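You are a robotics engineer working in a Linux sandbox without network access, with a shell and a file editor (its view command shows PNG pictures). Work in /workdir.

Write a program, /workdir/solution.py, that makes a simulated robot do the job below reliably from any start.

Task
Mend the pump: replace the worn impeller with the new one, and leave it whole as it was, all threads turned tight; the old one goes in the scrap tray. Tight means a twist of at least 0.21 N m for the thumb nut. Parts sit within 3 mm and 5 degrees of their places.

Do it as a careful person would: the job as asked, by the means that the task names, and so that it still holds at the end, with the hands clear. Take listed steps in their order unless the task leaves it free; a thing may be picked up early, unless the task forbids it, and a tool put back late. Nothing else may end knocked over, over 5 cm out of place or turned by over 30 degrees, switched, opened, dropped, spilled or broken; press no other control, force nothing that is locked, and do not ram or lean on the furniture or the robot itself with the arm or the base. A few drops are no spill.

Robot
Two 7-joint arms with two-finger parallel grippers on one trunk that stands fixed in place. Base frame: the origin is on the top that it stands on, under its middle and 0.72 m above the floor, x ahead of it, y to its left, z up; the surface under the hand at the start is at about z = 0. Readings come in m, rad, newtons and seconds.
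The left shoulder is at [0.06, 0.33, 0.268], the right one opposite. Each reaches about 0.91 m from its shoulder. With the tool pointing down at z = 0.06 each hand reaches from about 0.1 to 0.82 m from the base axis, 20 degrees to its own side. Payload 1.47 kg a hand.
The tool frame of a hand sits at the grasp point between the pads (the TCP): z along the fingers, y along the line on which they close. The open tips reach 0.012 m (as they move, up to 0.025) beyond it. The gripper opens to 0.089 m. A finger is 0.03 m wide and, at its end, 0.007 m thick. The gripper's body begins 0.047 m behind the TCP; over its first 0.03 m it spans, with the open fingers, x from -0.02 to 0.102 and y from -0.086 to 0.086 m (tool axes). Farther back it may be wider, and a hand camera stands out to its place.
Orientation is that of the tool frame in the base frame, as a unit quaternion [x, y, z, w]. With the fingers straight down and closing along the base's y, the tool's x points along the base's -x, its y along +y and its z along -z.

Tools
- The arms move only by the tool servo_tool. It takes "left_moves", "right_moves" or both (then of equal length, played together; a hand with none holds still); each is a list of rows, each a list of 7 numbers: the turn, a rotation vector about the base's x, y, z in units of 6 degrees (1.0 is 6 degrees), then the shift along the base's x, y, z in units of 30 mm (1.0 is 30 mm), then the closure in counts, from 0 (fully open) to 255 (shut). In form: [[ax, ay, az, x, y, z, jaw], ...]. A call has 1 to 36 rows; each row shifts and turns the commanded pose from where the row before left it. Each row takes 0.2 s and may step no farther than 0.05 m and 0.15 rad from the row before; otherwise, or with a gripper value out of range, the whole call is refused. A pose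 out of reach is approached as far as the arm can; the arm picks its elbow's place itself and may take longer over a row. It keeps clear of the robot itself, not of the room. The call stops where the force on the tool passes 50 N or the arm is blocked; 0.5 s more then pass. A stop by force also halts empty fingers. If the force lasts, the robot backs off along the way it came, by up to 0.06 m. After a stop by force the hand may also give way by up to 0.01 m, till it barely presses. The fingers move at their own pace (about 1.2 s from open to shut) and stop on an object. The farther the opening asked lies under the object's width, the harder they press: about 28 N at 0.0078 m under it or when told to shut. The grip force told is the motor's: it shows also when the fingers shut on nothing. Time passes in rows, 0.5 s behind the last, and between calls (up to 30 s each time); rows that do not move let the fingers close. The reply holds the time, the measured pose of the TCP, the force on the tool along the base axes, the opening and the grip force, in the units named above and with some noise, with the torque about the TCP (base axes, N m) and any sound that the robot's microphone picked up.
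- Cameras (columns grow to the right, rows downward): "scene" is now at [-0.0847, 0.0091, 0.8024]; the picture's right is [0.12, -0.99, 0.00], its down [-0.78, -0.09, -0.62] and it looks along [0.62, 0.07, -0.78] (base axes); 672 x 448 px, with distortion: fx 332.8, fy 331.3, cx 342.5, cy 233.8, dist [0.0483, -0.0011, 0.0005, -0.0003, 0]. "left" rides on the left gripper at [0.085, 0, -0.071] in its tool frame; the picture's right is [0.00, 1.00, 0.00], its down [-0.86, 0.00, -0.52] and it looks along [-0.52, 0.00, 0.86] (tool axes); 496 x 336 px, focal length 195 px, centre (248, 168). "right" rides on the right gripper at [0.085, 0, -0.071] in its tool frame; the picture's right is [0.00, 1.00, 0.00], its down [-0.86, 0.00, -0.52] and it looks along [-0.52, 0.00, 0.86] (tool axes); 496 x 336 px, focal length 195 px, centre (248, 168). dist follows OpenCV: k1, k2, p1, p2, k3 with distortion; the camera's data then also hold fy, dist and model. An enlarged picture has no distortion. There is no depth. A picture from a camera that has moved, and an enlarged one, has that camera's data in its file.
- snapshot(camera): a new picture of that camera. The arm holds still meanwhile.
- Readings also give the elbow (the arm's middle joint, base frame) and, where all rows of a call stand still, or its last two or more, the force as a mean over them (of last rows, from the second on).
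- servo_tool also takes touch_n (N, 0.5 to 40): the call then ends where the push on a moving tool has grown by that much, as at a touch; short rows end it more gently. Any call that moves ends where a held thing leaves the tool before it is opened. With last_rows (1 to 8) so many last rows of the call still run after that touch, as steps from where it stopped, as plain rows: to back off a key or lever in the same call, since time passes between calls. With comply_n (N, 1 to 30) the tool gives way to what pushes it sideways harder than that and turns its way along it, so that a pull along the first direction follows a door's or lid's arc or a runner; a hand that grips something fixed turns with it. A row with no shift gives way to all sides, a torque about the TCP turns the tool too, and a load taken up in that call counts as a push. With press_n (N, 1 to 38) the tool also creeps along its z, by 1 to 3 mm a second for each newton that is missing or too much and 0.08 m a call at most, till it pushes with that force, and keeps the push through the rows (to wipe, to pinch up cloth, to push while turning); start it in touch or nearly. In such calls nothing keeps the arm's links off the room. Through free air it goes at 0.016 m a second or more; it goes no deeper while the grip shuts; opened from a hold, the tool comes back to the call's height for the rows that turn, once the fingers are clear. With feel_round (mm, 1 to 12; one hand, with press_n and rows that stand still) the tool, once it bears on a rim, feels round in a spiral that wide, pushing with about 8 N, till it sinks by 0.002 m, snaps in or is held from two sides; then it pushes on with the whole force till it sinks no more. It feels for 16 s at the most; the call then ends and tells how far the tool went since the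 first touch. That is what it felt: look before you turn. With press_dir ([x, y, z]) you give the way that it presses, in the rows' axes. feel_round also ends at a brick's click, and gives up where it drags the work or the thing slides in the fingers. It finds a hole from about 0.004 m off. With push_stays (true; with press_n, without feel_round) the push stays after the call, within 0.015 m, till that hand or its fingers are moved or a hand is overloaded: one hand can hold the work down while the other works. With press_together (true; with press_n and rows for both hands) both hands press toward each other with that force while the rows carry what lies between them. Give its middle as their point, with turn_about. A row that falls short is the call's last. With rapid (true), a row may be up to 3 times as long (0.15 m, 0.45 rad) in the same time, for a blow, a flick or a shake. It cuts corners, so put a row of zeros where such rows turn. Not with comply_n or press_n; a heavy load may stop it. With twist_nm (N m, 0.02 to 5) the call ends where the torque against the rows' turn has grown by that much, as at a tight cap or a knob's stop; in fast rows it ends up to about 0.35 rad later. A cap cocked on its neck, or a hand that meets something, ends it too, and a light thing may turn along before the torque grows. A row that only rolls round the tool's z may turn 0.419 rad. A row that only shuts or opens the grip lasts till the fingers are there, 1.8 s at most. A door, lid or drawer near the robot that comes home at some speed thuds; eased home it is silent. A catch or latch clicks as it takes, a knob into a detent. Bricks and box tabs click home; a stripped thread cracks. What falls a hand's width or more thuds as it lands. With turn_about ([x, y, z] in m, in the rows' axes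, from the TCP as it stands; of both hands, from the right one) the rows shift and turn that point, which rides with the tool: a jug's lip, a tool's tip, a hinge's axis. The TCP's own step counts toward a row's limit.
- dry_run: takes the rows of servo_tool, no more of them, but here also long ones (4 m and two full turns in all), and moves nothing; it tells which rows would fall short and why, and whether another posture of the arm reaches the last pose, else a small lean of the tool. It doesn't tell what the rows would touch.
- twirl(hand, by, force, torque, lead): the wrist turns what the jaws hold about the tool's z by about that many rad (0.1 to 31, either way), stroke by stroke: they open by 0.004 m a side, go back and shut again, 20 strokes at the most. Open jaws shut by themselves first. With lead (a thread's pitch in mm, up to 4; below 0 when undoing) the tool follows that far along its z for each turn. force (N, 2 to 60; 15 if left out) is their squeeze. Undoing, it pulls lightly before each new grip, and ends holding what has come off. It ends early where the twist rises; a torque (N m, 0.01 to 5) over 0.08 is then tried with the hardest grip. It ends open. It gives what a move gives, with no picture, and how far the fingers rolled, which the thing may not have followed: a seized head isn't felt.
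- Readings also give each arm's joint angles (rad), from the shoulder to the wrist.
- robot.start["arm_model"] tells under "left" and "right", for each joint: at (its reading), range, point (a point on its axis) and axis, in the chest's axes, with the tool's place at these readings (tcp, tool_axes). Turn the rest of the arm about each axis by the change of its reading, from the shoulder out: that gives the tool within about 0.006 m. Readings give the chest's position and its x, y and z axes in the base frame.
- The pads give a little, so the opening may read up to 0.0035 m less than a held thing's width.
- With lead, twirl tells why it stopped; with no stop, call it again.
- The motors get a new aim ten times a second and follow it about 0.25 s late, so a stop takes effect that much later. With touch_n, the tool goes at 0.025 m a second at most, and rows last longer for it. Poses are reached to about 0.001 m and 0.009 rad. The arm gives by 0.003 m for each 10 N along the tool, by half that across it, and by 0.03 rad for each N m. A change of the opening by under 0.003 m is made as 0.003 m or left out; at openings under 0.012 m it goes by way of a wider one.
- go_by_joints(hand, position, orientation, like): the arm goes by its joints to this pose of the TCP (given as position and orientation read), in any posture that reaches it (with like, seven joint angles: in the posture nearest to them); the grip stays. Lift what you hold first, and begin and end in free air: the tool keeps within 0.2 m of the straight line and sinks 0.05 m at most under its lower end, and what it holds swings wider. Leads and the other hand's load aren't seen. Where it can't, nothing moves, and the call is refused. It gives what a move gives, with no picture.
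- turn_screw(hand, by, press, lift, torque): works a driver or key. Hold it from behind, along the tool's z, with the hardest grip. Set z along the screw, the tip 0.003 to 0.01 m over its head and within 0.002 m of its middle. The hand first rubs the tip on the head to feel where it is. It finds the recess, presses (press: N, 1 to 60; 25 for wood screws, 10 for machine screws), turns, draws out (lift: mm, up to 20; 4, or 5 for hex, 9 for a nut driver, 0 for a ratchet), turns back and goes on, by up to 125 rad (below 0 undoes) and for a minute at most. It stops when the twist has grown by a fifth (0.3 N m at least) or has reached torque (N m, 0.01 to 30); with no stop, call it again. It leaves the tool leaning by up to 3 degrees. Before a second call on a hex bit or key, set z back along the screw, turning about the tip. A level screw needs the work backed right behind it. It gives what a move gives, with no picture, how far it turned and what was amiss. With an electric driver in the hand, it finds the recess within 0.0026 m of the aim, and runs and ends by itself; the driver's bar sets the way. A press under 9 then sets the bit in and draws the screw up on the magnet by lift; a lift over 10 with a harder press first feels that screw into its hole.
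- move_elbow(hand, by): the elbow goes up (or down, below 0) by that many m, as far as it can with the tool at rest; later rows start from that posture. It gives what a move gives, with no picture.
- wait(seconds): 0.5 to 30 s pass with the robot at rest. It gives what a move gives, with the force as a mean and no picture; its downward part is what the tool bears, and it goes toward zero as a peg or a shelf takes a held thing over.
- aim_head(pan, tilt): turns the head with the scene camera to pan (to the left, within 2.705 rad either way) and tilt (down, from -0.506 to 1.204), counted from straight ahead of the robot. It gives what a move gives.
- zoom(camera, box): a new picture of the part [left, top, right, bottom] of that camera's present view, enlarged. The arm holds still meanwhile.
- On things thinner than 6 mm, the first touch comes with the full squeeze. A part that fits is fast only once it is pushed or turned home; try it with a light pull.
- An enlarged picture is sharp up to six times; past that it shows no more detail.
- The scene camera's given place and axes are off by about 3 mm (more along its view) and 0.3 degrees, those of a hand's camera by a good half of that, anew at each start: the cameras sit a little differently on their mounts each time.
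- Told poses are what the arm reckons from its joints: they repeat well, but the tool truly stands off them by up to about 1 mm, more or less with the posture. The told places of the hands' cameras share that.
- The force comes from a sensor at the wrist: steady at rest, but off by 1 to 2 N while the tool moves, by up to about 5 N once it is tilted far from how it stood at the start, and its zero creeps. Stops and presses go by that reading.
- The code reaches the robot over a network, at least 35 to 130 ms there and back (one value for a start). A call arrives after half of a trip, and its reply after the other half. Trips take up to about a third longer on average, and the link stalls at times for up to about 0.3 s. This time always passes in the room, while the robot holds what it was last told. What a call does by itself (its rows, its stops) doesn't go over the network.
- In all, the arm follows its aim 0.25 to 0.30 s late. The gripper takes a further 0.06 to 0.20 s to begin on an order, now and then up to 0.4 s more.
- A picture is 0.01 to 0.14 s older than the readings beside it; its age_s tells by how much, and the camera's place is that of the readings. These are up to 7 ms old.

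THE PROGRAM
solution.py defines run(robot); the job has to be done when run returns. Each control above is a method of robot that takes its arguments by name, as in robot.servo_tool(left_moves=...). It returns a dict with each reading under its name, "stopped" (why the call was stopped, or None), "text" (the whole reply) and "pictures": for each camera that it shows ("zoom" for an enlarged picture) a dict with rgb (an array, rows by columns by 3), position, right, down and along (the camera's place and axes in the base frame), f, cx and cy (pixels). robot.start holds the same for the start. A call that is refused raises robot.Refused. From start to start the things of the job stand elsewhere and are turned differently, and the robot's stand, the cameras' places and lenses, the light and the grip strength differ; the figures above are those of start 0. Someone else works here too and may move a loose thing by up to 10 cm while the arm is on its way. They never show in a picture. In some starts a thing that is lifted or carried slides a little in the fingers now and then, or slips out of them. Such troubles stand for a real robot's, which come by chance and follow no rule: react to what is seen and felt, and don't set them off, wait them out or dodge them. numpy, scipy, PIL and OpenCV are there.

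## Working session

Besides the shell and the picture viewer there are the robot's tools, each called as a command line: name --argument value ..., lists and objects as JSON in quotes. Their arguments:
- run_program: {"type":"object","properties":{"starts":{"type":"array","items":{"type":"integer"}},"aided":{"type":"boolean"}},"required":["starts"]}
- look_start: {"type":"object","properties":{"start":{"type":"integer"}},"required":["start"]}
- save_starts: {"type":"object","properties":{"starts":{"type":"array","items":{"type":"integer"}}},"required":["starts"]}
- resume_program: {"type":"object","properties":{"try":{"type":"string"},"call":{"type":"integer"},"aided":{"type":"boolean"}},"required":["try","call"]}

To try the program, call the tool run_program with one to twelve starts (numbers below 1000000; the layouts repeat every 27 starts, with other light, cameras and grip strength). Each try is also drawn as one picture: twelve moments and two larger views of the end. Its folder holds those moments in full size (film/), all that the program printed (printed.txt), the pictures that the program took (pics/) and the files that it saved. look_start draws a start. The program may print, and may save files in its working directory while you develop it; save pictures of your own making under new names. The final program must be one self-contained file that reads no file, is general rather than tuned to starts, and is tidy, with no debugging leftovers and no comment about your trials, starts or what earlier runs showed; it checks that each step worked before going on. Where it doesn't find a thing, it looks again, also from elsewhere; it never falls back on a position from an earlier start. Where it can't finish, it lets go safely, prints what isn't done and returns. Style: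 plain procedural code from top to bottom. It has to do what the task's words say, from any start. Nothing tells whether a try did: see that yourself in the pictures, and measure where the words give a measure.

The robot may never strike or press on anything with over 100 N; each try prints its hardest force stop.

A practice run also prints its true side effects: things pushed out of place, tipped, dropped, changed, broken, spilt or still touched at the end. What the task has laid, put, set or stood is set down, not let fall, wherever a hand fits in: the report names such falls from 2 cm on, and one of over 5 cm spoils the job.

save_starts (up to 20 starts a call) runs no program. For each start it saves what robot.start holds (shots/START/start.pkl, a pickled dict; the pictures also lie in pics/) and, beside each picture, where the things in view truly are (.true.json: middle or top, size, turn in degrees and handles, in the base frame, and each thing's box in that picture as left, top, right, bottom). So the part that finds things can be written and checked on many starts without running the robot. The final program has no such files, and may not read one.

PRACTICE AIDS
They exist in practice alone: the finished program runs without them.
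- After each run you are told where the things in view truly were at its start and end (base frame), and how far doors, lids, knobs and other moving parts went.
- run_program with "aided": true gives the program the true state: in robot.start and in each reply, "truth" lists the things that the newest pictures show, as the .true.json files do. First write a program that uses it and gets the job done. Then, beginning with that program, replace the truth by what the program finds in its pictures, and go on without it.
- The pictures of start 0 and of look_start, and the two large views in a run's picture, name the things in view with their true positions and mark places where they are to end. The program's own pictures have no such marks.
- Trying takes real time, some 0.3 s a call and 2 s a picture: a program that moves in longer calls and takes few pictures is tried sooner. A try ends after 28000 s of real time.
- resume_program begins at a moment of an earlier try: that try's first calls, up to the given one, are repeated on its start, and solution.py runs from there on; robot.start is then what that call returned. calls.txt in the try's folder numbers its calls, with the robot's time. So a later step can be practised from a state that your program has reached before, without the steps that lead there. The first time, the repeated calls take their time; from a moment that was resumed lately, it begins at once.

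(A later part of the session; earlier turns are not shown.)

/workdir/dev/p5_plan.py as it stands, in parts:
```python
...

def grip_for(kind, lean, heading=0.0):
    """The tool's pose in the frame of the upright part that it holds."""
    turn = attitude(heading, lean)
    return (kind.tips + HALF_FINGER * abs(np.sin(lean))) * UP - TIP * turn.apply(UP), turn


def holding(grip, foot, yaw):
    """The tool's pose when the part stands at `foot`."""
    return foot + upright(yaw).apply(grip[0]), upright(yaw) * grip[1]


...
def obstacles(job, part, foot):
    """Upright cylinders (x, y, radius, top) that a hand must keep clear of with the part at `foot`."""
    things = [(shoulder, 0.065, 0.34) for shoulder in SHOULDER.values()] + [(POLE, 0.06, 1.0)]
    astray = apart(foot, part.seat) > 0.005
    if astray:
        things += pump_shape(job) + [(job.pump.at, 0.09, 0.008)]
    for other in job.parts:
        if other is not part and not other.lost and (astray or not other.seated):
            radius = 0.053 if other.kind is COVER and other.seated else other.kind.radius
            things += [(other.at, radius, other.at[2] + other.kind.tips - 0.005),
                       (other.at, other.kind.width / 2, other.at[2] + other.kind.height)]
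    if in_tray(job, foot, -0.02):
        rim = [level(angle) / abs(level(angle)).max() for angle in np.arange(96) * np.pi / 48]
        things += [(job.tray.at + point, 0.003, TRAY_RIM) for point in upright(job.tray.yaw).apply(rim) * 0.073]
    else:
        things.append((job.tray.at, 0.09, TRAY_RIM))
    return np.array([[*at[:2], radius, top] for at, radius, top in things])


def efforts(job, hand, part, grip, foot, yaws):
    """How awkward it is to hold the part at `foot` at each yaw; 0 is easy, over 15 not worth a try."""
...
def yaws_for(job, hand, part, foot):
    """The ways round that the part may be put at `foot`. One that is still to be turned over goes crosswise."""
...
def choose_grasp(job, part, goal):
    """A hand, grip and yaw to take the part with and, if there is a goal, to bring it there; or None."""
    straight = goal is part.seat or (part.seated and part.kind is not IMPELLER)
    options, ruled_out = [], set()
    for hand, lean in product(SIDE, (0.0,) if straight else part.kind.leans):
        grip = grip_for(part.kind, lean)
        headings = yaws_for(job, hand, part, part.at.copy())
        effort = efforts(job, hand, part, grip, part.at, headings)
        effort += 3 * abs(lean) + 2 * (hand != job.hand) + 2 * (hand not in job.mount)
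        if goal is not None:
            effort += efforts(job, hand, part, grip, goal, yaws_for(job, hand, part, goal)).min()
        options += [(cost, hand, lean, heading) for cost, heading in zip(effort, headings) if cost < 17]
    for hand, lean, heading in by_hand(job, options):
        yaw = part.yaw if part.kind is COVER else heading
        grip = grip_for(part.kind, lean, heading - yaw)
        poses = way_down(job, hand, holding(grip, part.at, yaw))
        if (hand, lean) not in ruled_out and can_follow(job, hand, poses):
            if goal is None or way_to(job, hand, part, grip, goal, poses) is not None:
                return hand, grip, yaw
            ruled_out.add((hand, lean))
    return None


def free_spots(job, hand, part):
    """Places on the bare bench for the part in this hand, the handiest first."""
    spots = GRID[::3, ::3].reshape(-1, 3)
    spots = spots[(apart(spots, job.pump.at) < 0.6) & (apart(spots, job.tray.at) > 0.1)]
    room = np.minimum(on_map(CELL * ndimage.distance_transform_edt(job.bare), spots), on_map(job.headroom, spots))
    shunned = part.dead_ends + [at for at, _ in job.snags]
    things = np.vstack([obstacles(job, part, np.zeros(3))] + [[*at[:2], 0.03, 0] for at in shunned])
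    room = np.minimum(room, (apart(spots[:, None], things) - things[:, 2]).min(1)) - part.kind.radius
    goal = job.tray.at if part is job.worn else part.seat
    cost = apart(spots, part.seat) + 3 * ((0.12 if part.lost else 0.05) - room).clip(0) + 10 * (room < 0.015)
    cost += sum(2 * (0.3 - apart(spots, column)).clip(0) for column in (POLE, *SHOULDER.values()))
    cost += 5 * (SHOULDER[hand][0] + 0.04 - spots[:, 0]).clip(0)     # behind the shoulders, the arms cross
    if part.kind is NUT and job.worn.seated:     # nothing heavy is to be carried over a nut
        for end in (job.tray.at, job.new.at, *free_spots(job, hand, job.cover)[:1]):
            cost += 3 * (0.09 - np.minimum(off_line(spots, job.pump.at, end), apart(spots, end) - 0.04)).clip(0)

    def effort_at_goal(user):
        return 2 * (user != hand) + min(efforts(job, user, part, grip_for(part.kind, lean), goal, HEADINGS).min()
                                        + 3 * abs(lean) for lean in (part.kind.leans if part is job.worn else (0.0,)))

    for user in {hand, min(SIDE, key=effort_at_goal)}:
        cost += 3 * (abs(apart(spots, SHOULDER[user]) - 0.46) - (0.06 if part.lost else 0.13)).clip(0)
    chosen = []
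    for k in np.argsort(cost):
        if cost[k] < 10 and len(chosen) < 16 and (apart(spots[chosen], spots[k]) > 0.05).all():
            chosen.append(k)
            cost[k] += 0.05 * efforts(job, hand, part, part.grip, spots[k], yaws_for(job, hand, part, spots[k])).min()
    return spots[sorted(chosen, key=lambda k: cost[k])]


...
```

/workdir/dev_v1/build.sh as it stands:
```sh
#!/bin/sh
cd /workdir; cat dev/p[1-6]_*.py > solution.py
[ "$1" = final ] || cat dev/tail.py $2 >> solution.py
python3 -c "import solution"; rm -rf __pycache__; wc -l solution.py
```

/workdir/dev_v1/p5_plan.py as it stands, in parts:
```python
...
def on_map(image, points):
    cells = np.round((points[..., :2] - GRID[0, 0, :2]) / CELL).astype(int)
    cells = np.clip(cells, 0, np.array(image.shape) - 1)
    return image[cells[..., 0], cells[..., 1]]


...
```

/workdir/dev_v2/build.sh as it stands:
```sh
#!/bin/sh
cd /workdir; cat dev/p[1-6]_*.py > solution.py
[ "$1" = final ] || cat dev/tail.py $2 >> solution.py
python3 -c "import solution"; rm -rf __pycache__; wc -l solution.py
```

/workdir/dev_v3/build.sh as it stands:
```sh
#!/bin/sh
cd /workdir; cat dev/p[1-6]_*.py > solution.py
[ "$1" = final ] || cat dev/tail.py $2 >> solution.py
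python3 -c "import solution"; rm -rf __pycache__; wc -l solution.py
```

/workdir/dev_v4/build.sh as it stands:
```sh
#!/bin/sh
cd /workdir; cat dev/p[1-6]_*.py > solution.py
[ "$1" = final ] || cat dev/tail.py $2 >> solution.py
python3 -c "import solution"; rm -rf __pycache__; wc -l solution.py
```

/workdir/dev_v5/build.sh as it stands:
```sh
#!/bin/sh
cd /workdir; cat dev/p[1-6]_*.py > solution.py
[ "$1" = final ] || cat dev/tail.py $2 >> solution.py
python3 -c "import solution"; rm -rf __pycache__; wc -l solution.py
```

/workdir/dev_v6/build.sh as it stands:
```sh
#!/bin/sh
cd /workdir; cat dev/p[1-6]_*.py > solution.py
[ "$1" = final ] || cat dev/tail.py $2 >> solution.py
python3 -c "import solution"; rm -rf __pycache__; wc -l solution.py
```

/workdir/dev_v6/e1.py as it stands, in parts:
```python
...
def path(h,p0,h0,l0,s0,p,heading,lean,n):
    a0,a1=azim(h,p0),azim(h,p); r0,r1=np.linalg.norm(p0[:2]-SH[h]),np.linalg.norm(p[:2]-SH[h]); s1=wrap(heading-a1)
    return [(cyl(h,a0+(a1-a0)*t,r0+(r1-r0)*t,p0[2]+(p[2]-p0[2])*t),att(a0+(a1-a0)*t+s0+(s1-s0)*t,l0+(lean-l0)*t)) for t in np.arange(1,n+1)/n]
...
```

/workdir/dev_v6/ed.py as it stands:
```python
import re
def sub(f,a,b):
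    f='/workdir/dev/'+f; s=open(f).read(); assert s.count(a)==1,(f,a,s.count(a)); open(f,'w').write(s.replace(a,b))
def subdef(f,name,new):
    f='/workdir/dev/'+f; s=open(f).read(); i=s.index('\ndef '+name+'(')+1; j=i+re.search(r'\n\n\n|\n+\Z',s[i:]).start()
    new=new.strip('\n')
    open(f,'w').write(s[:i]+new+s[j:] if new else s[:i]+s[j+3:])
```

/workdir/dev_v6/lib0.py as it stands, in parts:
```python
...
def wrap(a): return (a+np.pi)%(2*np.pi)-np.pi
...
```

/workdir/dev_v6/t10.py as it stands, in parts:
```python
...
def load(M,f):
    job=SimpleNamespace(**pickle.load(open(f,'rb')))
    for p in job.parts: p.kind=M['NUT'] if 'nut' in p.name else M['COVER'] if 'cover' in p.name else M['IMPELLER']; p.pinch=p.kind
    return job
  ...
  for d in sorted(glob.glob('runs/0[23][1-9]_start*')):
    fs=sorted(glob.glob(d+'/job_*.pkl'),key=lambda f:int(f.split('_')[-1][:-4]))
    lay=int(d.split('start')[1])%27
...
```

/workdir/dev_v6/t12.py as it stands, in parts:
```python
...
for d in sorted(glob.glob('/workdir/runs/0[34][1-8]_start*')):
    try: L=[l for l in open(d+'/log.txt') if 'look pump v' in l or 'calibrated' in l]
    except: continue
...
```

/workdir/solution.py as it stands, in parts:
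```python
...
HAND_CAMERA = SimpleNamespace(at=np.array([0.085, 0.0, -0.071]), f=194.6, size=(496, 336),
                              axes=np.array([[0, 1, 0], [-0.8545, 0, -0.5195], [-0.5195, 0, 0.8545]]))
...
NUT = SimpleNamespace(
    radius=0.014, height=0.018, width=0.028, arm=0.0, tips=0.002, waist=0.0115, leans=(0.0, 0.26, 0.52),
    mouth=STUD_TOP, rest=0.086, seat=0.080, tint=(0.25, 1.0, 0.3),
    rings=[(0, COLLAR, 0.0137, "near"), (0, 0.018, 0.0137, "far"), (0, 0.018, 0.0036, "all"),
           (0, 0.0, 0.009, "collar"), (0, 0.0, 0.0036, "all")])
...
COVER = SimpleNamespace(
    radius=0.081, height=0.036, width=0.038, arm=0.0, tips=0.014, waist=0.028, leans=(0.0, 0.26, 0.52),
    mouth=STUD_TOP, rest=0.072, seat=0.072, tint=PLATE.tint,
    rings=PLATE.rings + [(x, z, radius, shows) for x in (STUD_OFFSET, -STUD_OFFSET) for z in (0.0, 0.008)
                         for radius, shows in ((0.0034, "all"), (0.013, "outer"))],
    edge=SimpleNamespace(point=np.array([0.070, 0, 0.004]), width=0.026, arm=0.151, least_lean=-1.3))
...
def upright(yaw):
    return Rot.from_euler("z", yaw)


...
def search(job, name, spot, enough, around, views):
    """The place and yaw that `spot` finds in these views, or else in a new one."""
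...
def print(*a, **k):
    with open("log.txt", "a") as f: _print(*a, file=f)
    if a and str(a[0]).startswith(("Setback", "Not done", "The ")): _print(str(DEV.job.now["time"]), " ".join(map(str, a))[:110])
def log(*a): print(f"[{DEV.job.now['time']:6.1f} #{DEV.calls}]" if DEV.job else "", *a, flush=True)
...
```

View /workdir/dev/v.png

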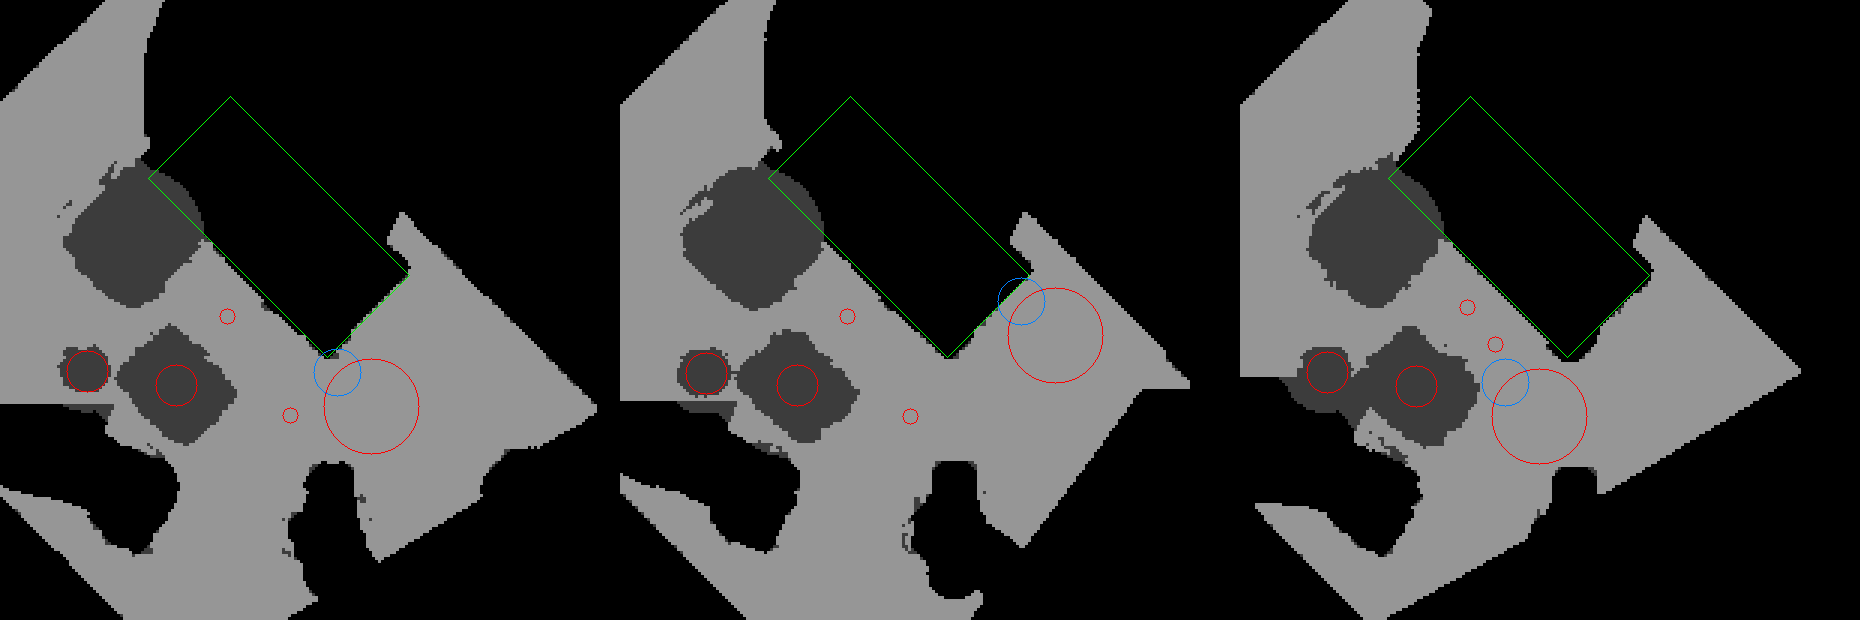

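```bash
cd /workdir; mkdir -p dev_v7; cp dev/p[1-6]_*.py dev_v7/; dev/build.sh final; cp solution.py dev_v7/solution_052.py; python3 - <<'E'
import sys; sys.path.insert(0,'/workdir/dev')
from ed import *
sub('p5_plan.py','''    if part.kind is NUT and job.worn.seated:     # nothing heavy''','''    if part.pinch is COVER:     # it keeps its yaw, so the camera needs room on that side
        camera = holding(part.grip, spots, part.yaw)[0] + (upright(part.yaw) * part.grip[1]).apply(HAND_CAMERA.at)
        cost += 8 * (0.06 - on_map(job.headroom, camera)).clip(0)
    if part.kind is NUT and job.worn.seated:     # nothing heavy''')
E
dev/build.sh; cat > dev/t13.py <<'E'
import sys; sys.path.insert(0,'/workdir/dev')
from t10 import *
import cv2, re
O={}; exec(open('/workdir/dev_v7/solution_052.py').read(),O)
seen={}; ims=[]
for d in sorted(glob.glob('runs/0[345][0-9]_start*'))[::-1]:
    fs=sorted(glob.glob(d+'/job_*.pkl'),key=lambda f:int(f.split('_')[-1][:-4]))
    s=int(d.split('start')[1]); lay=s%27
    if len(fs)<9 or seen.get(lay,0)>=(3 if lay==24 else 1): continue
    m=re.search(r"choose_grasp \('pump cover', \('(\w+)', \[([-\d.]+)",open(d+'/log.txt').read())
    if not m: continue
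    res=[]; im=None
    try:
      for M,col in ((O,(255,128,0)),(N,(0,0,255))):
        job=next(j for j in (load(M,f) for f in fs[1:]) if j.pump_seen and not j.nuts[0].seated)
        job.nuts[0].at=job.nuts[0].seat; job.nuts[0].seated=True; job.snags=[]
        for p in job.parts: p.dead_ends=[]
        if im is None: im=cv2.resize(np.stack([job.bare*90+(job.headroom>0)*60]*3,-1).astype(np.uint8),None,fx=2,fy=2,interpolation=0)
        px=lambda p:(int((p[1]+0.85)*400),int((p[0]+0.2)*400))
        for p,r in ((job.pump.at,.053),(job.tray.at,.075),(job.new.at,.036),(M['SHOULDER']['left'],.06),(M['SHOULDER']['right'],.06)): cv2.circle(im,px(p),int(r*400),(255,255,255))
        job.cover.grip=M['grip_for'](job.cover.kind,0.)
        for p in job.nuts+[job.cover]:
            p.grip=M['grip_for'](p.kind,0.,float(m.group(2))-p.yaw if p is job.cover else 0); p.seated=False
            S=M['free_spots'](job,m.group(1) if p is job.cover else job.hand,p); p.at=S[0]; cv2.circle(im,px(p.at),int(min(p.kind.radius,.06)*400)+(M is O),col,2)
        cam=p.at+.085*M['level'](float(m.group(2))); cv2.circle(im,px(cam),14+(M is O),col,1)
        res.append((p.at[:2].round(3).tolist(), round(float(M['on_map'](job.headroom,cam)),3), [n.at[:2].round(3).tolist() for n in job.nuts]))
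    except Exception as e: print(d,e); continue
    seen[lay]=seen.get(lay,0)+1
    if res[0]!=res[1]:
        print(lay,s,m.group(1),*res)
        im=np.ascontiguousarray(im[::-1,::-1][100:480,90:600]); cv2.putText(im,f"{lay} {m.group(1)}",(5,20),0,.7,(0,255,0),2); ims.append(im)
print(len(seen),'layouts')
while len(ims)%4: ims.append(ims[0]*0)
cv2.imwrite('dev/v.png',cv2.resize(np.vstack([np.hstack(ims[k:k+4]) for k in range(0,len(ims),4)]),None,fx=.8,fy=.8,interpolation=cv2.INTER_AREA))
E
python3 dev/t13.py
```

```text
1684 solution.py
1791 solution.py
24 537 right ([0.325, -0.175], 0.014, [[0.355, 0.17], [0.19, 0.065]]) ([0.25, -0.16], 0.057, [[0.355, 0.17], [0.28, 0.095]])
24 429 right ([0.325, -0.175], 0.018, [[0.355, 0.17], [0.19, 0.065]]) ([0.25, -0.16], 0.06, [[0.355, 0.17], [0.28, 0.095]])
9 333 left ([0.325, -0.13], 0.05, [[0.295, 0.065], [0.58, 0.215]]) ([0.28, -0.1], 0.101, [[0.295, 0.065], [0.58, 0.215]])
11 308 right ([0.385, -0.28], 0.047, [[0.325, -0.025], [0.34, -0.085]]) ([0.385, -0.295], 0.06, [[0.325, -0.025], [0.34, -0.085]])
27 layouts
```

View /workdir/dev/v.png

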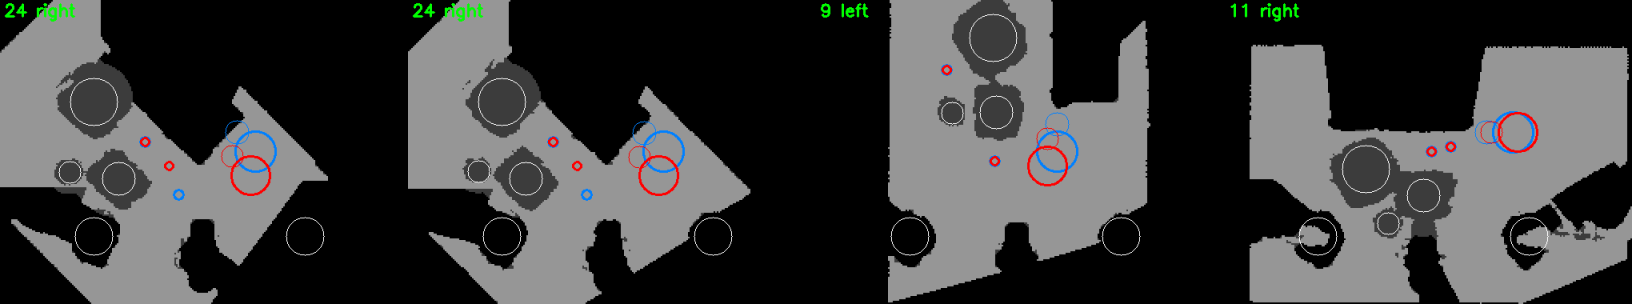

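run_program --starts '[429,537,522,524,591,551]'

```text
start 429: the program ran to its end; ended at 883 s after 492 calls; force stops 0; side effects: none; picture: runs/053_start429/film.png
truly, at the start (base frame, m): new impeller middle [0.262, 0.405, 0.02], turned -11.0 degrees; pump cover middle [0.24, 0.255, 0.09], turned -135.0 degrees; thumb nut middle [0.288, 0.303, 0.089], turned -135.0 degrees; thumb nut middle [0.192, 0.207, 0.089], turned -135.0 degrees; worn impeller middle [0.24, 0.255, 0.072], turned -135.0 degrees; scrap top [0.481, 0.325, 0.004], turned -135.0 degrees; leaflet middle [0.505, 0.085, 0.133], turned -135.0 degrees; scrap tray middle [0.481, 0.325, 0.018], turned -135.0 degrees
truly, at the end (base frame, m): new impeller middle [0.241, 0.254, 0.072], turned -13.0 degrees; pump cover middle [0.241, 0.254, 0.09], turned -135.0 degrees; thumb nut middle [0.288, 0.303, 0.089], turned 55.0 degrees; thumb nut middle [0.192, 0.207, 0.089], turned -144.0 degrees; worn impeller middle [0.481, 0.329, 0.024], turned 180.0 degrees; scrap top [0.481, 0.325, 0.004], turned -135.0 degrees
882.7 The pump is mended.

start 537: the program ran to its end; ended at 833 s after 495 calls; force stops 0; side effects: none; picture: runs/053_start537/film.png
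truly, at the start (base frame, m): new impeller middle [0.262, 0.404, 0.02], turned -11.0 degrees; pump cover middle [0.24, 0.255, 0.09], turned -135.0 degrees; thumb nut middle [0.288, 0.303, 0.089], turned -135.0 degrees; thumb nut middle [0.192, 0.206, 0.089], turned -135.0 degrees; worn impeller middle [0.24, 0.255, 0.072], turned -135.0 degrees; scrap top [0.481, 0.325, 0.004], turned -135.0 degrees; leaflet middle [0.505, 0.085, 0.133], turned -135.0 degrees; scrap tray middle [0.481, 0.325, 0.018], turned -135.0 degrees
truly, at the end (base frame, m): new impeller middle [0.24, 0.255, 0.072], turned -11.0 degrees; pump cover middle [0.241, 0.255, 0.09], turned -135.0 degrees; thumb nut middle [0.288, 0.303, 0.089], turned 57.0 degrees; thumb nut middle [0.192, 0.206, 0.089], turned -138.0 degrees; worn impeller middle [0.48, 0.33, 0.024], turned 180.0 degrees; scrap top [0.481, 0.325, 0.004], turned -135.0 degrees
441.1 Setback: the fingers met something on the way to the pump cover
833.3 The pump is mended.

start 522: the program ran to its end; ended at 799 s after 471 calls; force stops 0; side effects: none; picture: runs/053_start522/film.png
truly, at the start (base frame, m): new impeller middle [0.449, 0.201, 0.02], turned -109.0 degrees; pump cover middle [0.45, 0.06, 0.09], turned 180.0 degrees; thumb nut middle [0.518, 0.06, 0.089], turned 180.0 degrees; thumb nut middle [0.382, 0.06, 0.089], turned 180.0 degrees; worn impeller middle [0.45, 0.06, 0.072], turned 180.0 degrees; scrap top [0.675, 0.078, 0.004], turned -145.0 degrees; scrap tray middle [0.675, 0.078, 0.018], turned -145.0 degrees
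truly, at the end (base frame, m): new impeller middle [0.45, 0.059, 0.072], turned -109.0 degrees; pump cover middle [0.451, 0.059, 0.09], turned 180.0 degrees; thumb nut middle [0.518, 0.06, 0.089], turned -147.0 degrees; thumb nut middle [0.382, 0.06, 0.089], turned -6.0 degrees; worn impeller middle [0.678, 0.076, 0.024], turned 180.0 degrees; scrap top [0.675, 0.078, 0.004], turned -145.0 degrees
798.5 The pump is mended.

start 524: the program ran to its end; ended at 810 s after 508 calls; force stops 0; side effects: none; picture: runs/053_start524/film.png
truly, at the start (base frame, m): new impeller middle [0.1, 0.108, 0.02], turned 75.0 degrees; pump cover middle [0.19, 0.0, 0.09], turned -90.0 degrees; thumb nut middle [0.19, 0.068, 0.089], turned -90.0 degrees; thumb nut middle [0.19, -0.068, 0.089], turned -90.0 degrees; worn impeller middle [0.19, 0.0, 0.072], turned -90.0 degrees; scrap top [0.263, 0.18, 0.004], turned 33.0 degrees; leaflet middle [0.496, 0.067, 0.133], turned -90.0 degrees; scrap tray middle [0.263, 0.18, 0.018], turned 33.0 degrees
truly, at the end (base frame, m): new impeller middle [0.19, 0.0, 0.072], turned 81.0 degrees; pump cover middle [0.19, 0.001, 0.09], turned 90.0 degrees; thumb nut middle [0.19, 0.068, 0.089], turned -127.0 degrees; thumb nut middle [0.19, -0.068, 0.089], turned 96.0 degrees; worn impeller middle [0.264, 0.185, 0.024], turned -90.0 degrees; scrap top [0.263, 0.18, 0.004], turned 33.0 degrees
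450.8 Setback: the pump cover slipped out of the fingers
809.8 The pump is mended.

start 591: the program ran to its end; ended at 959 s after 547 calls; force stops 0; side effects: none; picture: runs/053_start591/film.png
truly, at the start (base frame, m): new impeller middle [0.262, 0.405, 0.02], turned -11.0 degrees; pump cover middle [0.24, 0.255, 0.09], turned -135.0 degrees; thumb nut middle [0.288, 0.303, 0.089], turned -135.0 degrees; thumb nut middle [0.192, 0.207, 0.089], turned -135.0 degrees; worn impeller middle [0.24, 0.255, 0.072], turned -135.0 degrees; scrap top [0.481, 0.325, 0.004], turned -135.0 degrees; leaflet middle [0.505, 0.085, 0.133], turned -135.0 degrees; scrap tray middle [0.481, 0.325, 0.018], turned -135.0 degrees
truly, at the end (base frame, m): new impeller middle [0.24, 0.255, 0.072], turned -126.0 degrees; pump cover middle [0.24, 0.255, 0.09], turned -135.0 degrees; thumb nut middle [0.288, 0.303, 0.089], turned 85.0 degrees; thumb nut middle [0.192, 0.207, 0.089], turned -144.0 degrees; worn impeller middle [0.486, 0.33, 0.024], turned 177.0 degrees; scrap top [0.481, 0.325, 0.004], turned -135.0 degrees
560.3 Setback: the fingers met something on the way to the new impeller
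958.8 The pump is mended.

start 551: the program ran to its end; ended at 891 s after 529 calls; force stops 0; side effects: none; picture: runs/053_start551/film.png
truly, at the start (base frame, m): new impeller middle [0.1, 0.108, 0.02], turned 75.0 degrees; pump cover middle [0.19, 0.0, 0.09], turned -90.0 degrees; thumb nut middle [0.19, 0.068, 0.089], turned -90.0 degrees; thumb nut middle [0.19, -0.068, 0.089], turned -90.0 degrees; worn impeller middle [0.19, 0.0, 0.072], turned -90.0 degrees; scrap top [0.263, 0.18, 0.004], turned 33.0 degrees; leaflet middle [0.496, 0.067, 0.133], turned -90.0 degrees; scrap tray middle [0.263, 0.18, 0.018], turned 33.0 degrees
truly, at the end (base frame, m): new impeller middle [0.19, 0.0, 0.072], turned 76.0 degrees; pump cover middle [0.19, 0.001, 0.09], turned -90.0 degrees; thumb nut middle [0.19, 0.068, 0.089], turned -130.0 degrees; thumb nut middle [0.19, -0.068, 0.089], turned 119.0 degrees; worn impeller middle [0.265, 0.185, 0.024], turned -90.0 degrees; scrap top [0.263, 0.18, 0.004], turned 33.0 degrees
671.9 Setback: the fingers missed the thumb nut
891.0 The pump is mended.
```

```bash
cd /workdir; for s in 537 591; do grep -n "Setback" -B5 -A9 runs/053_start$s/log.txt | cut -c1-190; echo; done; grep -n "Setback" -B6 -A24 runs/053_start524/log.txt | cut -c1-190; sed -n '/^def place_pump/,/^def /p' dev/p4_find.py; grep -n "\.yaw" dev/p[1-6]*.py | cut -c1-170
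```

```text
71-[ 424.6 #267]   seated? v017 [240.4, 256.2, 53.3] share 0.96
72-[ 424.6 #267] == refit pump cover dry runs 40
73-[ 424.6 #269]   choose_grasp ('pump cover', ('left', [3.92, 0.0]))
74-[ 432.7 #273]   look pump cover v018 at [248.7, -159.1, 0.0] moved [-1.6, 0.1] share 0.97 
75-[ 441.1 #279]    stop {'touch_n': 6}  [248.6, -159.0, 57.6] [0.3, 0.0, 1.5] -0.01 0.0559 
76:Setback: the fingers met something on the way to the pump cover
77-[ 448.0 #285]   choose_grasp ('pump cover', ('left', [0.78, 0.0]))
78-[ 455.5 #288]   look pump cover v019 at [229.8, -140.1, 0.0] moved [-18.8, 19.0] share 0.27 
79-[ 464.7 #292]   snapshot left v020
80-[ 464.7 #292]   spot_part ('pump cover', 1.01, [198.7, -150.1, 0.0])
81-      dry: : row 2, 3, 4 (row 2: the arm would meet the other arm; short by 0.197 m and 0.524 rad; another posture of the
82-      dry: : row 2, 3, 4, 5, 6, 7, 8 (row 2: the arm would meet the other arm; short by 0.026 m and 0.454 rad; another po
83-[ 483.8 #302]    elbow right [-111.1, -286.1, 508.0] -> [2.1, -266.8, 553.0] 1.4s None
84-[ 483.8 #304]   choose_grasp ('pump cover', ('right', [0.73, 0.0]))
85-[ 493.1 #306]    elbow right [-160.1, -344.9, 468.1] -> [-82.0, -417.1, 514.1] 1.2s None

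72-[ 543.6 #308]   let_go ('new impeller', [340.4, -160.0, -0.4])
73-[ 544.5 #311]   choose_grasp ('new impeller', ('right', [2.36, -0.0]))
74-[ 551.6 #313]    elbow right [72.0, -419.0, 552.1] -> [61.0, -403.0, 556.9] 1.0s None
75-[ 552.7 #315]   look new impeller v016 at [340.8, -160.7, 0.0] moved [0.4, -0.7] share 0.94 
76-[ 560.3 #320]    stop {'touch_n': 6}  [340.8, -160.2, 69.9] [-0.4, -0.2, 0.0] 0.0 0.0395 
77:Setback: the fingers met something on the way to the new impeller
78-[ 566.9 #324]    elbow right [52.0, -412.9, 554.0] -> [38.9, -394.0, 558.0] 1.1s None
79-[ 566.9 #326]   choose_grasp ('new impeller', ('right', [0.0, 0.0]))
80-[ 572.6 #329]   look new impeller v017 at [340.4, -161.0, 0.0] moved [-0.4, -0.2] share 0.90 
81-[ 598.6 #344]   held new impeller v018 slid [1.1, -0.6, 0.0] [0. 0.] share 0.92 
82-[ 604.0 #346]    stop {'touch_n': 4}  [239.1, 254.7, 99.8] [-0.5, -0.1, 0.5] 0.01 0.0221 
83-[ 604.0 #346]   push_on ('new impeller', 'off seat', [0.3, 0.1, -0.3], [-0.5, -0.1, 0.5])
84-[ 607.4 #348]   let_go ('new impeller', [240.3, 254.7, 51.7])
85-[ 612.2 #353]   seated? v019 [239.7, 254.1, 52.0] share 0.90
86-[ 612.2 #353] == refit pump cover dry runs 50

73-[ 418.9 #277]   let_go ('new impeller', [190.6, 0.9, 52.9])
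74-[ 423.7 #282]   seated? v017 [190.4, 0.1, 52.6] share 0.94
75-[ 423.7 #282] == refit pump cover dry runs 43
76-[ 424.7 #285]   choose_grasp ('pump cover', ('right', [1.56, -0.0]))
77-[ 429.5 #289]   look pump cover v018 at [400.1, -294.9, 0.0] moved [0.1, 0.5] share 0.99 
78-[ 450.8 #302]    stop {} stopped in row 7 (right hand): the held thing left the tool; the commanded pose is now the measured one [375.7, -200.2, 157.7] [0.2, 0.1, 0.0] 0.0 0.0181 heard: t
79:Setback: the pump cover slipped out of the fingers
80-[ 460.0 #308]   snapshot right v019
81-[ 460.0 #308]   spot_part ('pump cover', 1.06, [386.7, -239.2, 0.0])
82-[ 460.0 #310]   choose_grasp ('pump cover', ('right', [4.71, -0.0]))
83-[ 464.1 #313]   look pump cover v020 at [385.4, -238.9, 0.0] moved [-1.3, 0.3] share 0.99 
84-[ 491.1 #329]   held pump cover v021 slid [0.7, 0.4, 0.0] [ 0.  -0.1] share 0.84 
85-[ 495.9 #331]    stop {'touch_n': 4}  [190.4, 1.6, 111.0] [0.3, -0.1, -0.2] -0.02 0.0379 
86-[ 495.9 #331]   push_on ('pump cover', 'off seat', [0.2, 0.5, 0.0], [0.3, -0.1, -0.2])
87-[ 499.3 #333]   let_go ('pump cover', [190.5, 0.6, 72.0])
88-[ 503.9 #338]   seated? v022 [190.5, 0.9, 71.7] share 0.89
89-[ 503.9 #338] == refit thumb nut dry runs 53
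90-[ 504.9 #341]   choose_grasp ('thumb nut', ('right', [1.57, 0.0]))
91-[ 508.0 #344]   look thumb nut v023 at [341.1, 36.2, 0.0] moved [0.9, 1.1] share 1.00 
92-[ 531.6 #360]   held thumb nut v024 slid [-0.3, -0.8, 0.0] [0. 0.] share 0.99 
93-[ 535.3 #363]    stop {'touch_n': 4}  [190.6, 68.2, 118.7] [0.3, 0.1, -0.2] -0.01 0.0276 
94-[ 536.8 #364]    stop {'touch_n': 6}  [190.2, 68.0, 112.6] [-0.3, -0.3, -0.1] 0.0 0.0276 
95-[ 536.8 #364]   push_on ('thumb nut', 'off seat', [-0.5, -0.3, 5.7], [-0.3, -0.3, -0.1])
96-[ 607.4 #403]    stop {'twist_nm': 0.15}  [190.8, 68.4, 110.5] [2.2, -0.8, -0.2] -0.06 0.0267 
97-[ 625.0 #408] twirl 0.32 fingers rolled: 0.175 | strokes: 2 | stopped: the twist at the wrist rose to the torque asked for
98-[ 646.6 #414] twirl 0.32 fingers rolled: 1.082 | strokes: 3 | stopped: the twist at the wrist rose to the torque asked for
99-[ 652.1 #420]   seated? v025 [190.6, 67.7, 79.8] share 1.00
100-[ 652.1 #420] == refit thumb nut dry runs 61
101-[ 653.1 #423]   choose_grasp ('thumb nut', ('right', [0.0, 0.0]))
102-[ 657.5 #427]   look thumb nut v026 at [341.2, -55.4, 0.0] moved [0.7, -0.1] share 1.00 
103-[ 681.7 #443]    elbow right [-43.0, -379.0, 543.1] -> [-14.0, -394.8, 549.1] 1.1s None
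def place_pump(job, pump):
    """Work out from the pump's place where each part sits on it."""
    job.pump = pump
    ear = STUD_OFFSET * level(pump.yaw)
    for part, offset in zip(job.parts, (ear, -ear, 0, 0, 0)):
        part.seat[:] = pump.at * [1, 1, 0] + offset + part.kind.seat * UP


def survey(job):
dev/p4_find.py:163:    at, job.tray.yaw = search(job, "scrap tray", lambda seen: spot_tray(job, seen), 0.55, job.pump.at, views)
dev/p4_find.py:168:    return abs(upright(job.tray.yaw).inv().apply(at - job.tray.at)[:2]).max() < TRAY_WIDTH / 2 - margin
dev/p4_find.py:174:    ear = STUD_OFFSET * level(pump.yaw)
dev/p4_find.py:186:    at, job.cover.yaw = search(job, "pump", spot_pump, 0.45, np.array([0.4, 0.0, 0.0]), views)
dev/p4_find.py:187:    place_pump(job, SimpleNamespace(at=at, yaw=job.cover.yaw))
dev/p5_plan.py:23:    outlet = upright(job.pump.yaw).apply(np.concatenate([OUTLET, -OUTLET]))
dev/p5_plan.py:43:        things += [(job.tray.at + point, 0.003, TRAY_RIM) for point in upright(job.tray.yaw).apply(rim) * 0.073]
dev/p5_plan.py:84:        return (job.pump.yaw if foot is part.seat else part.yaw) + np.array([0, np.pi])
dev/p5_plan.py:127:        yaw = part.yaw if part.kind is COVER else heading
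dev/p5_plan.py:150:        camera = holding(part.grip, spots, part.yaw)[0] + (upright(part.yaw) * part.grip[1]).apply(HAND_CAMERA.at)
dev/p6_steps.py:28:    fits = [fit_resting(view, PUMP, job.pump.at, upright(job.pump.yaw), 0.021) for view in views]
dev/p6_steps.py:36:    job.cover.yaw = job.pump.yaw
dev/p6_steps.py:128:    part.at, part.yaw = fit.at, yaw_of(fit.turn)
dev/p6_steps.py:129:    approach(job, hand, part, holding(grip, part.at, part.yaw))
dev/p6_steps.py:135:        part.yaw = heading_and_lean(turn)[0]
dev/p6_steps.py:136:    own = upright(part.yaw).inv()
dev/p6_steps.py:145:    part.at, part.yaw, job.held = at, yaw_of(turn), None
dev/p6_steps.py:234:    part.grip, part.yaw, part.not_at, job.held = put, heading, [], part
dev/p6_steps.py:246:        part.at, part.yaw, part.pinch = found.at.copy(), yaw_of(found.turn), kind
dev/p6_steps.py:357:    part.at, part.yaw = part.seat.copy(), job.pump.yaw
dev/p6_steps.py:361:    _, at, turn = best_match(view, kind, part.seat + np.outer(np.arange(30) / 1000, UP), [upright(part.yaw)], 0.0015)
```

```bash
cd /workdir; python3 - <<'E'
import sys; sys.path.insert(0,'/workdir/dev')
from ed import *
sub('p5_plan.py','''    if part.pinch is COVER:
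        return (job.pump.yaw if foot is part.seat else part.yaw) + np.array([0, np.pi])
''','''    if part.pinch is COVER:
        squaring = wrap(2 * (job.pump.yaw - part.yaw)) / 2 if foot is part.seat else 0.0
        return part.yaw + squaring + np.array([0, np.pi])
''')
sub('p5_plan.py','''            effort += efforts(job, hand, part, grip, goal, yaws_for(job, hand, part, goal)).min()
''','''            there = efforts(job, hand, part, grip, goal, yaws_for(job, hand, part, goal))
            effort += np.minimum(there, there.min() + 5 * (part.kind is COVER))     # the cover keeps its way round
''')
E
dev/build.sh; cat > dev/t14.py <<'E'
import sys; sys.path.insert(0,'/workdir/dev')
from t10 import *
import re
O={}; exec(open('/workdir/dev_v7/solution_052.py').read(),O)
class Got(Exception): pass
def first(job, options): raise Got(sorted(options,key=lambda o:o[0]))
for M in (O,N): M['by_hand']=first
n=0
for d in sorted(glob.glob('runs/0[345][0-9]_start*'))[::-1]:
    try: m=re.search(r"#(\d+)\] == refit pump cover",open(d+'/log.txt').read())
    except Exception: continue
    if not m: continue
    res=[]
    for M in (O,N):
        job=load(M,f"{d}/job_{m.group(1)}.pkl"); job.snags=getattr(job,'snags',[])
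        if '053_start524' in d: job.cover.at=np.array([.385,-.239,0])
        try: M['choose_grasp'](job,job.cover,job.cover.seat)
        except Got as g: res.append([(round(float(c),1),h,round(float(M['wrap'](a)),2)) for c,h,l,a in g.args[0][:3]])
    n+=1
    if not res[1] or res[0][0][1:]!=res[1][0][1:] or res[1][0][0]>res[0][0][0]+1.5: print(d,*res,sep='\n   ')
print(n)
E
python3 dev/t14.py 2>&1 | tail -50
```

```text
1793 solution.py
runs/053_start524
   [(0.5, 'right', -1.58), (0.5, 'right', 1.56), (2.7, 'left', -1.58)]
   [(0.5, 'right', 1.56), (2.7, 'left', -1.58), (5.5, 'right', -1.58)]
runs/041_start311
   [(2.2, 'right', 2.35), (2.2, 'right', -0.79), (2.7, 'left', -0.79)]
   [(2.2, 'right', -0.79), (2.2, 'right', 2.35), (2.7, 'left', -0.79)]
runs/036_start240
   [(2.3, 'right', 2.97), (2.4, 'right', -0.17), (4.1, 'left', -0.17)]
   [(2.4, 'right', -0.17), (3.2, 'right', 2.97), (4.1, 'left', -0.17)]
runs/036_start230
   [(2.2, 'right', 2.35), (2.2, 'right', -0.79), (2.7, 'left', -0.79)]
   [(2.2, 'right', -0.79), (2.2, 'right', 2.35), (2.7, 'left', -0.79)]
runs/033_start176
   [(2.1, 'right', 2.35), (2.2, 'right', -0.79), (2.7, 'left', -0.79)]
   [(2.2, 'right', -0.79), (2.2, 'right', 2.35), (2.7, 'left', -0.79)]
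runs/031_start176
   [(2.1, 'right', 2.35), (2.2, 'right', -0.79), (2.7, 'left', -0.79)]
   [(2.2, 'right', -0.79), (2.2, 'right', 2.35), (2.7, 'left', -0.79)]
70
```

```bash
cd /workdir; dev/build.sh final; awk 'length>120{print FILENAME": "FNR}' solution.py; python3 -m pyflakes solution.py 2>&1 | head; grep -n "open(\|pickle\|truth\|DEV\b" solution.py; mkdir -p dev_v8; cp dev/p[1-6]_*.py dev_v8/; cp solution.py dev_v8/solution_final_054.py; md5sum solution.py; ls runs | sed 's/.*start//' | sort -n | uniq | awk '$1>=500' | tr '\n' ' '
```

```text
1689 solution.py
python3.13: No module named pyflakes
0f30f562e7545234a2105a7963b97d6f  solution.py
522 524 537 551 564 591 
```

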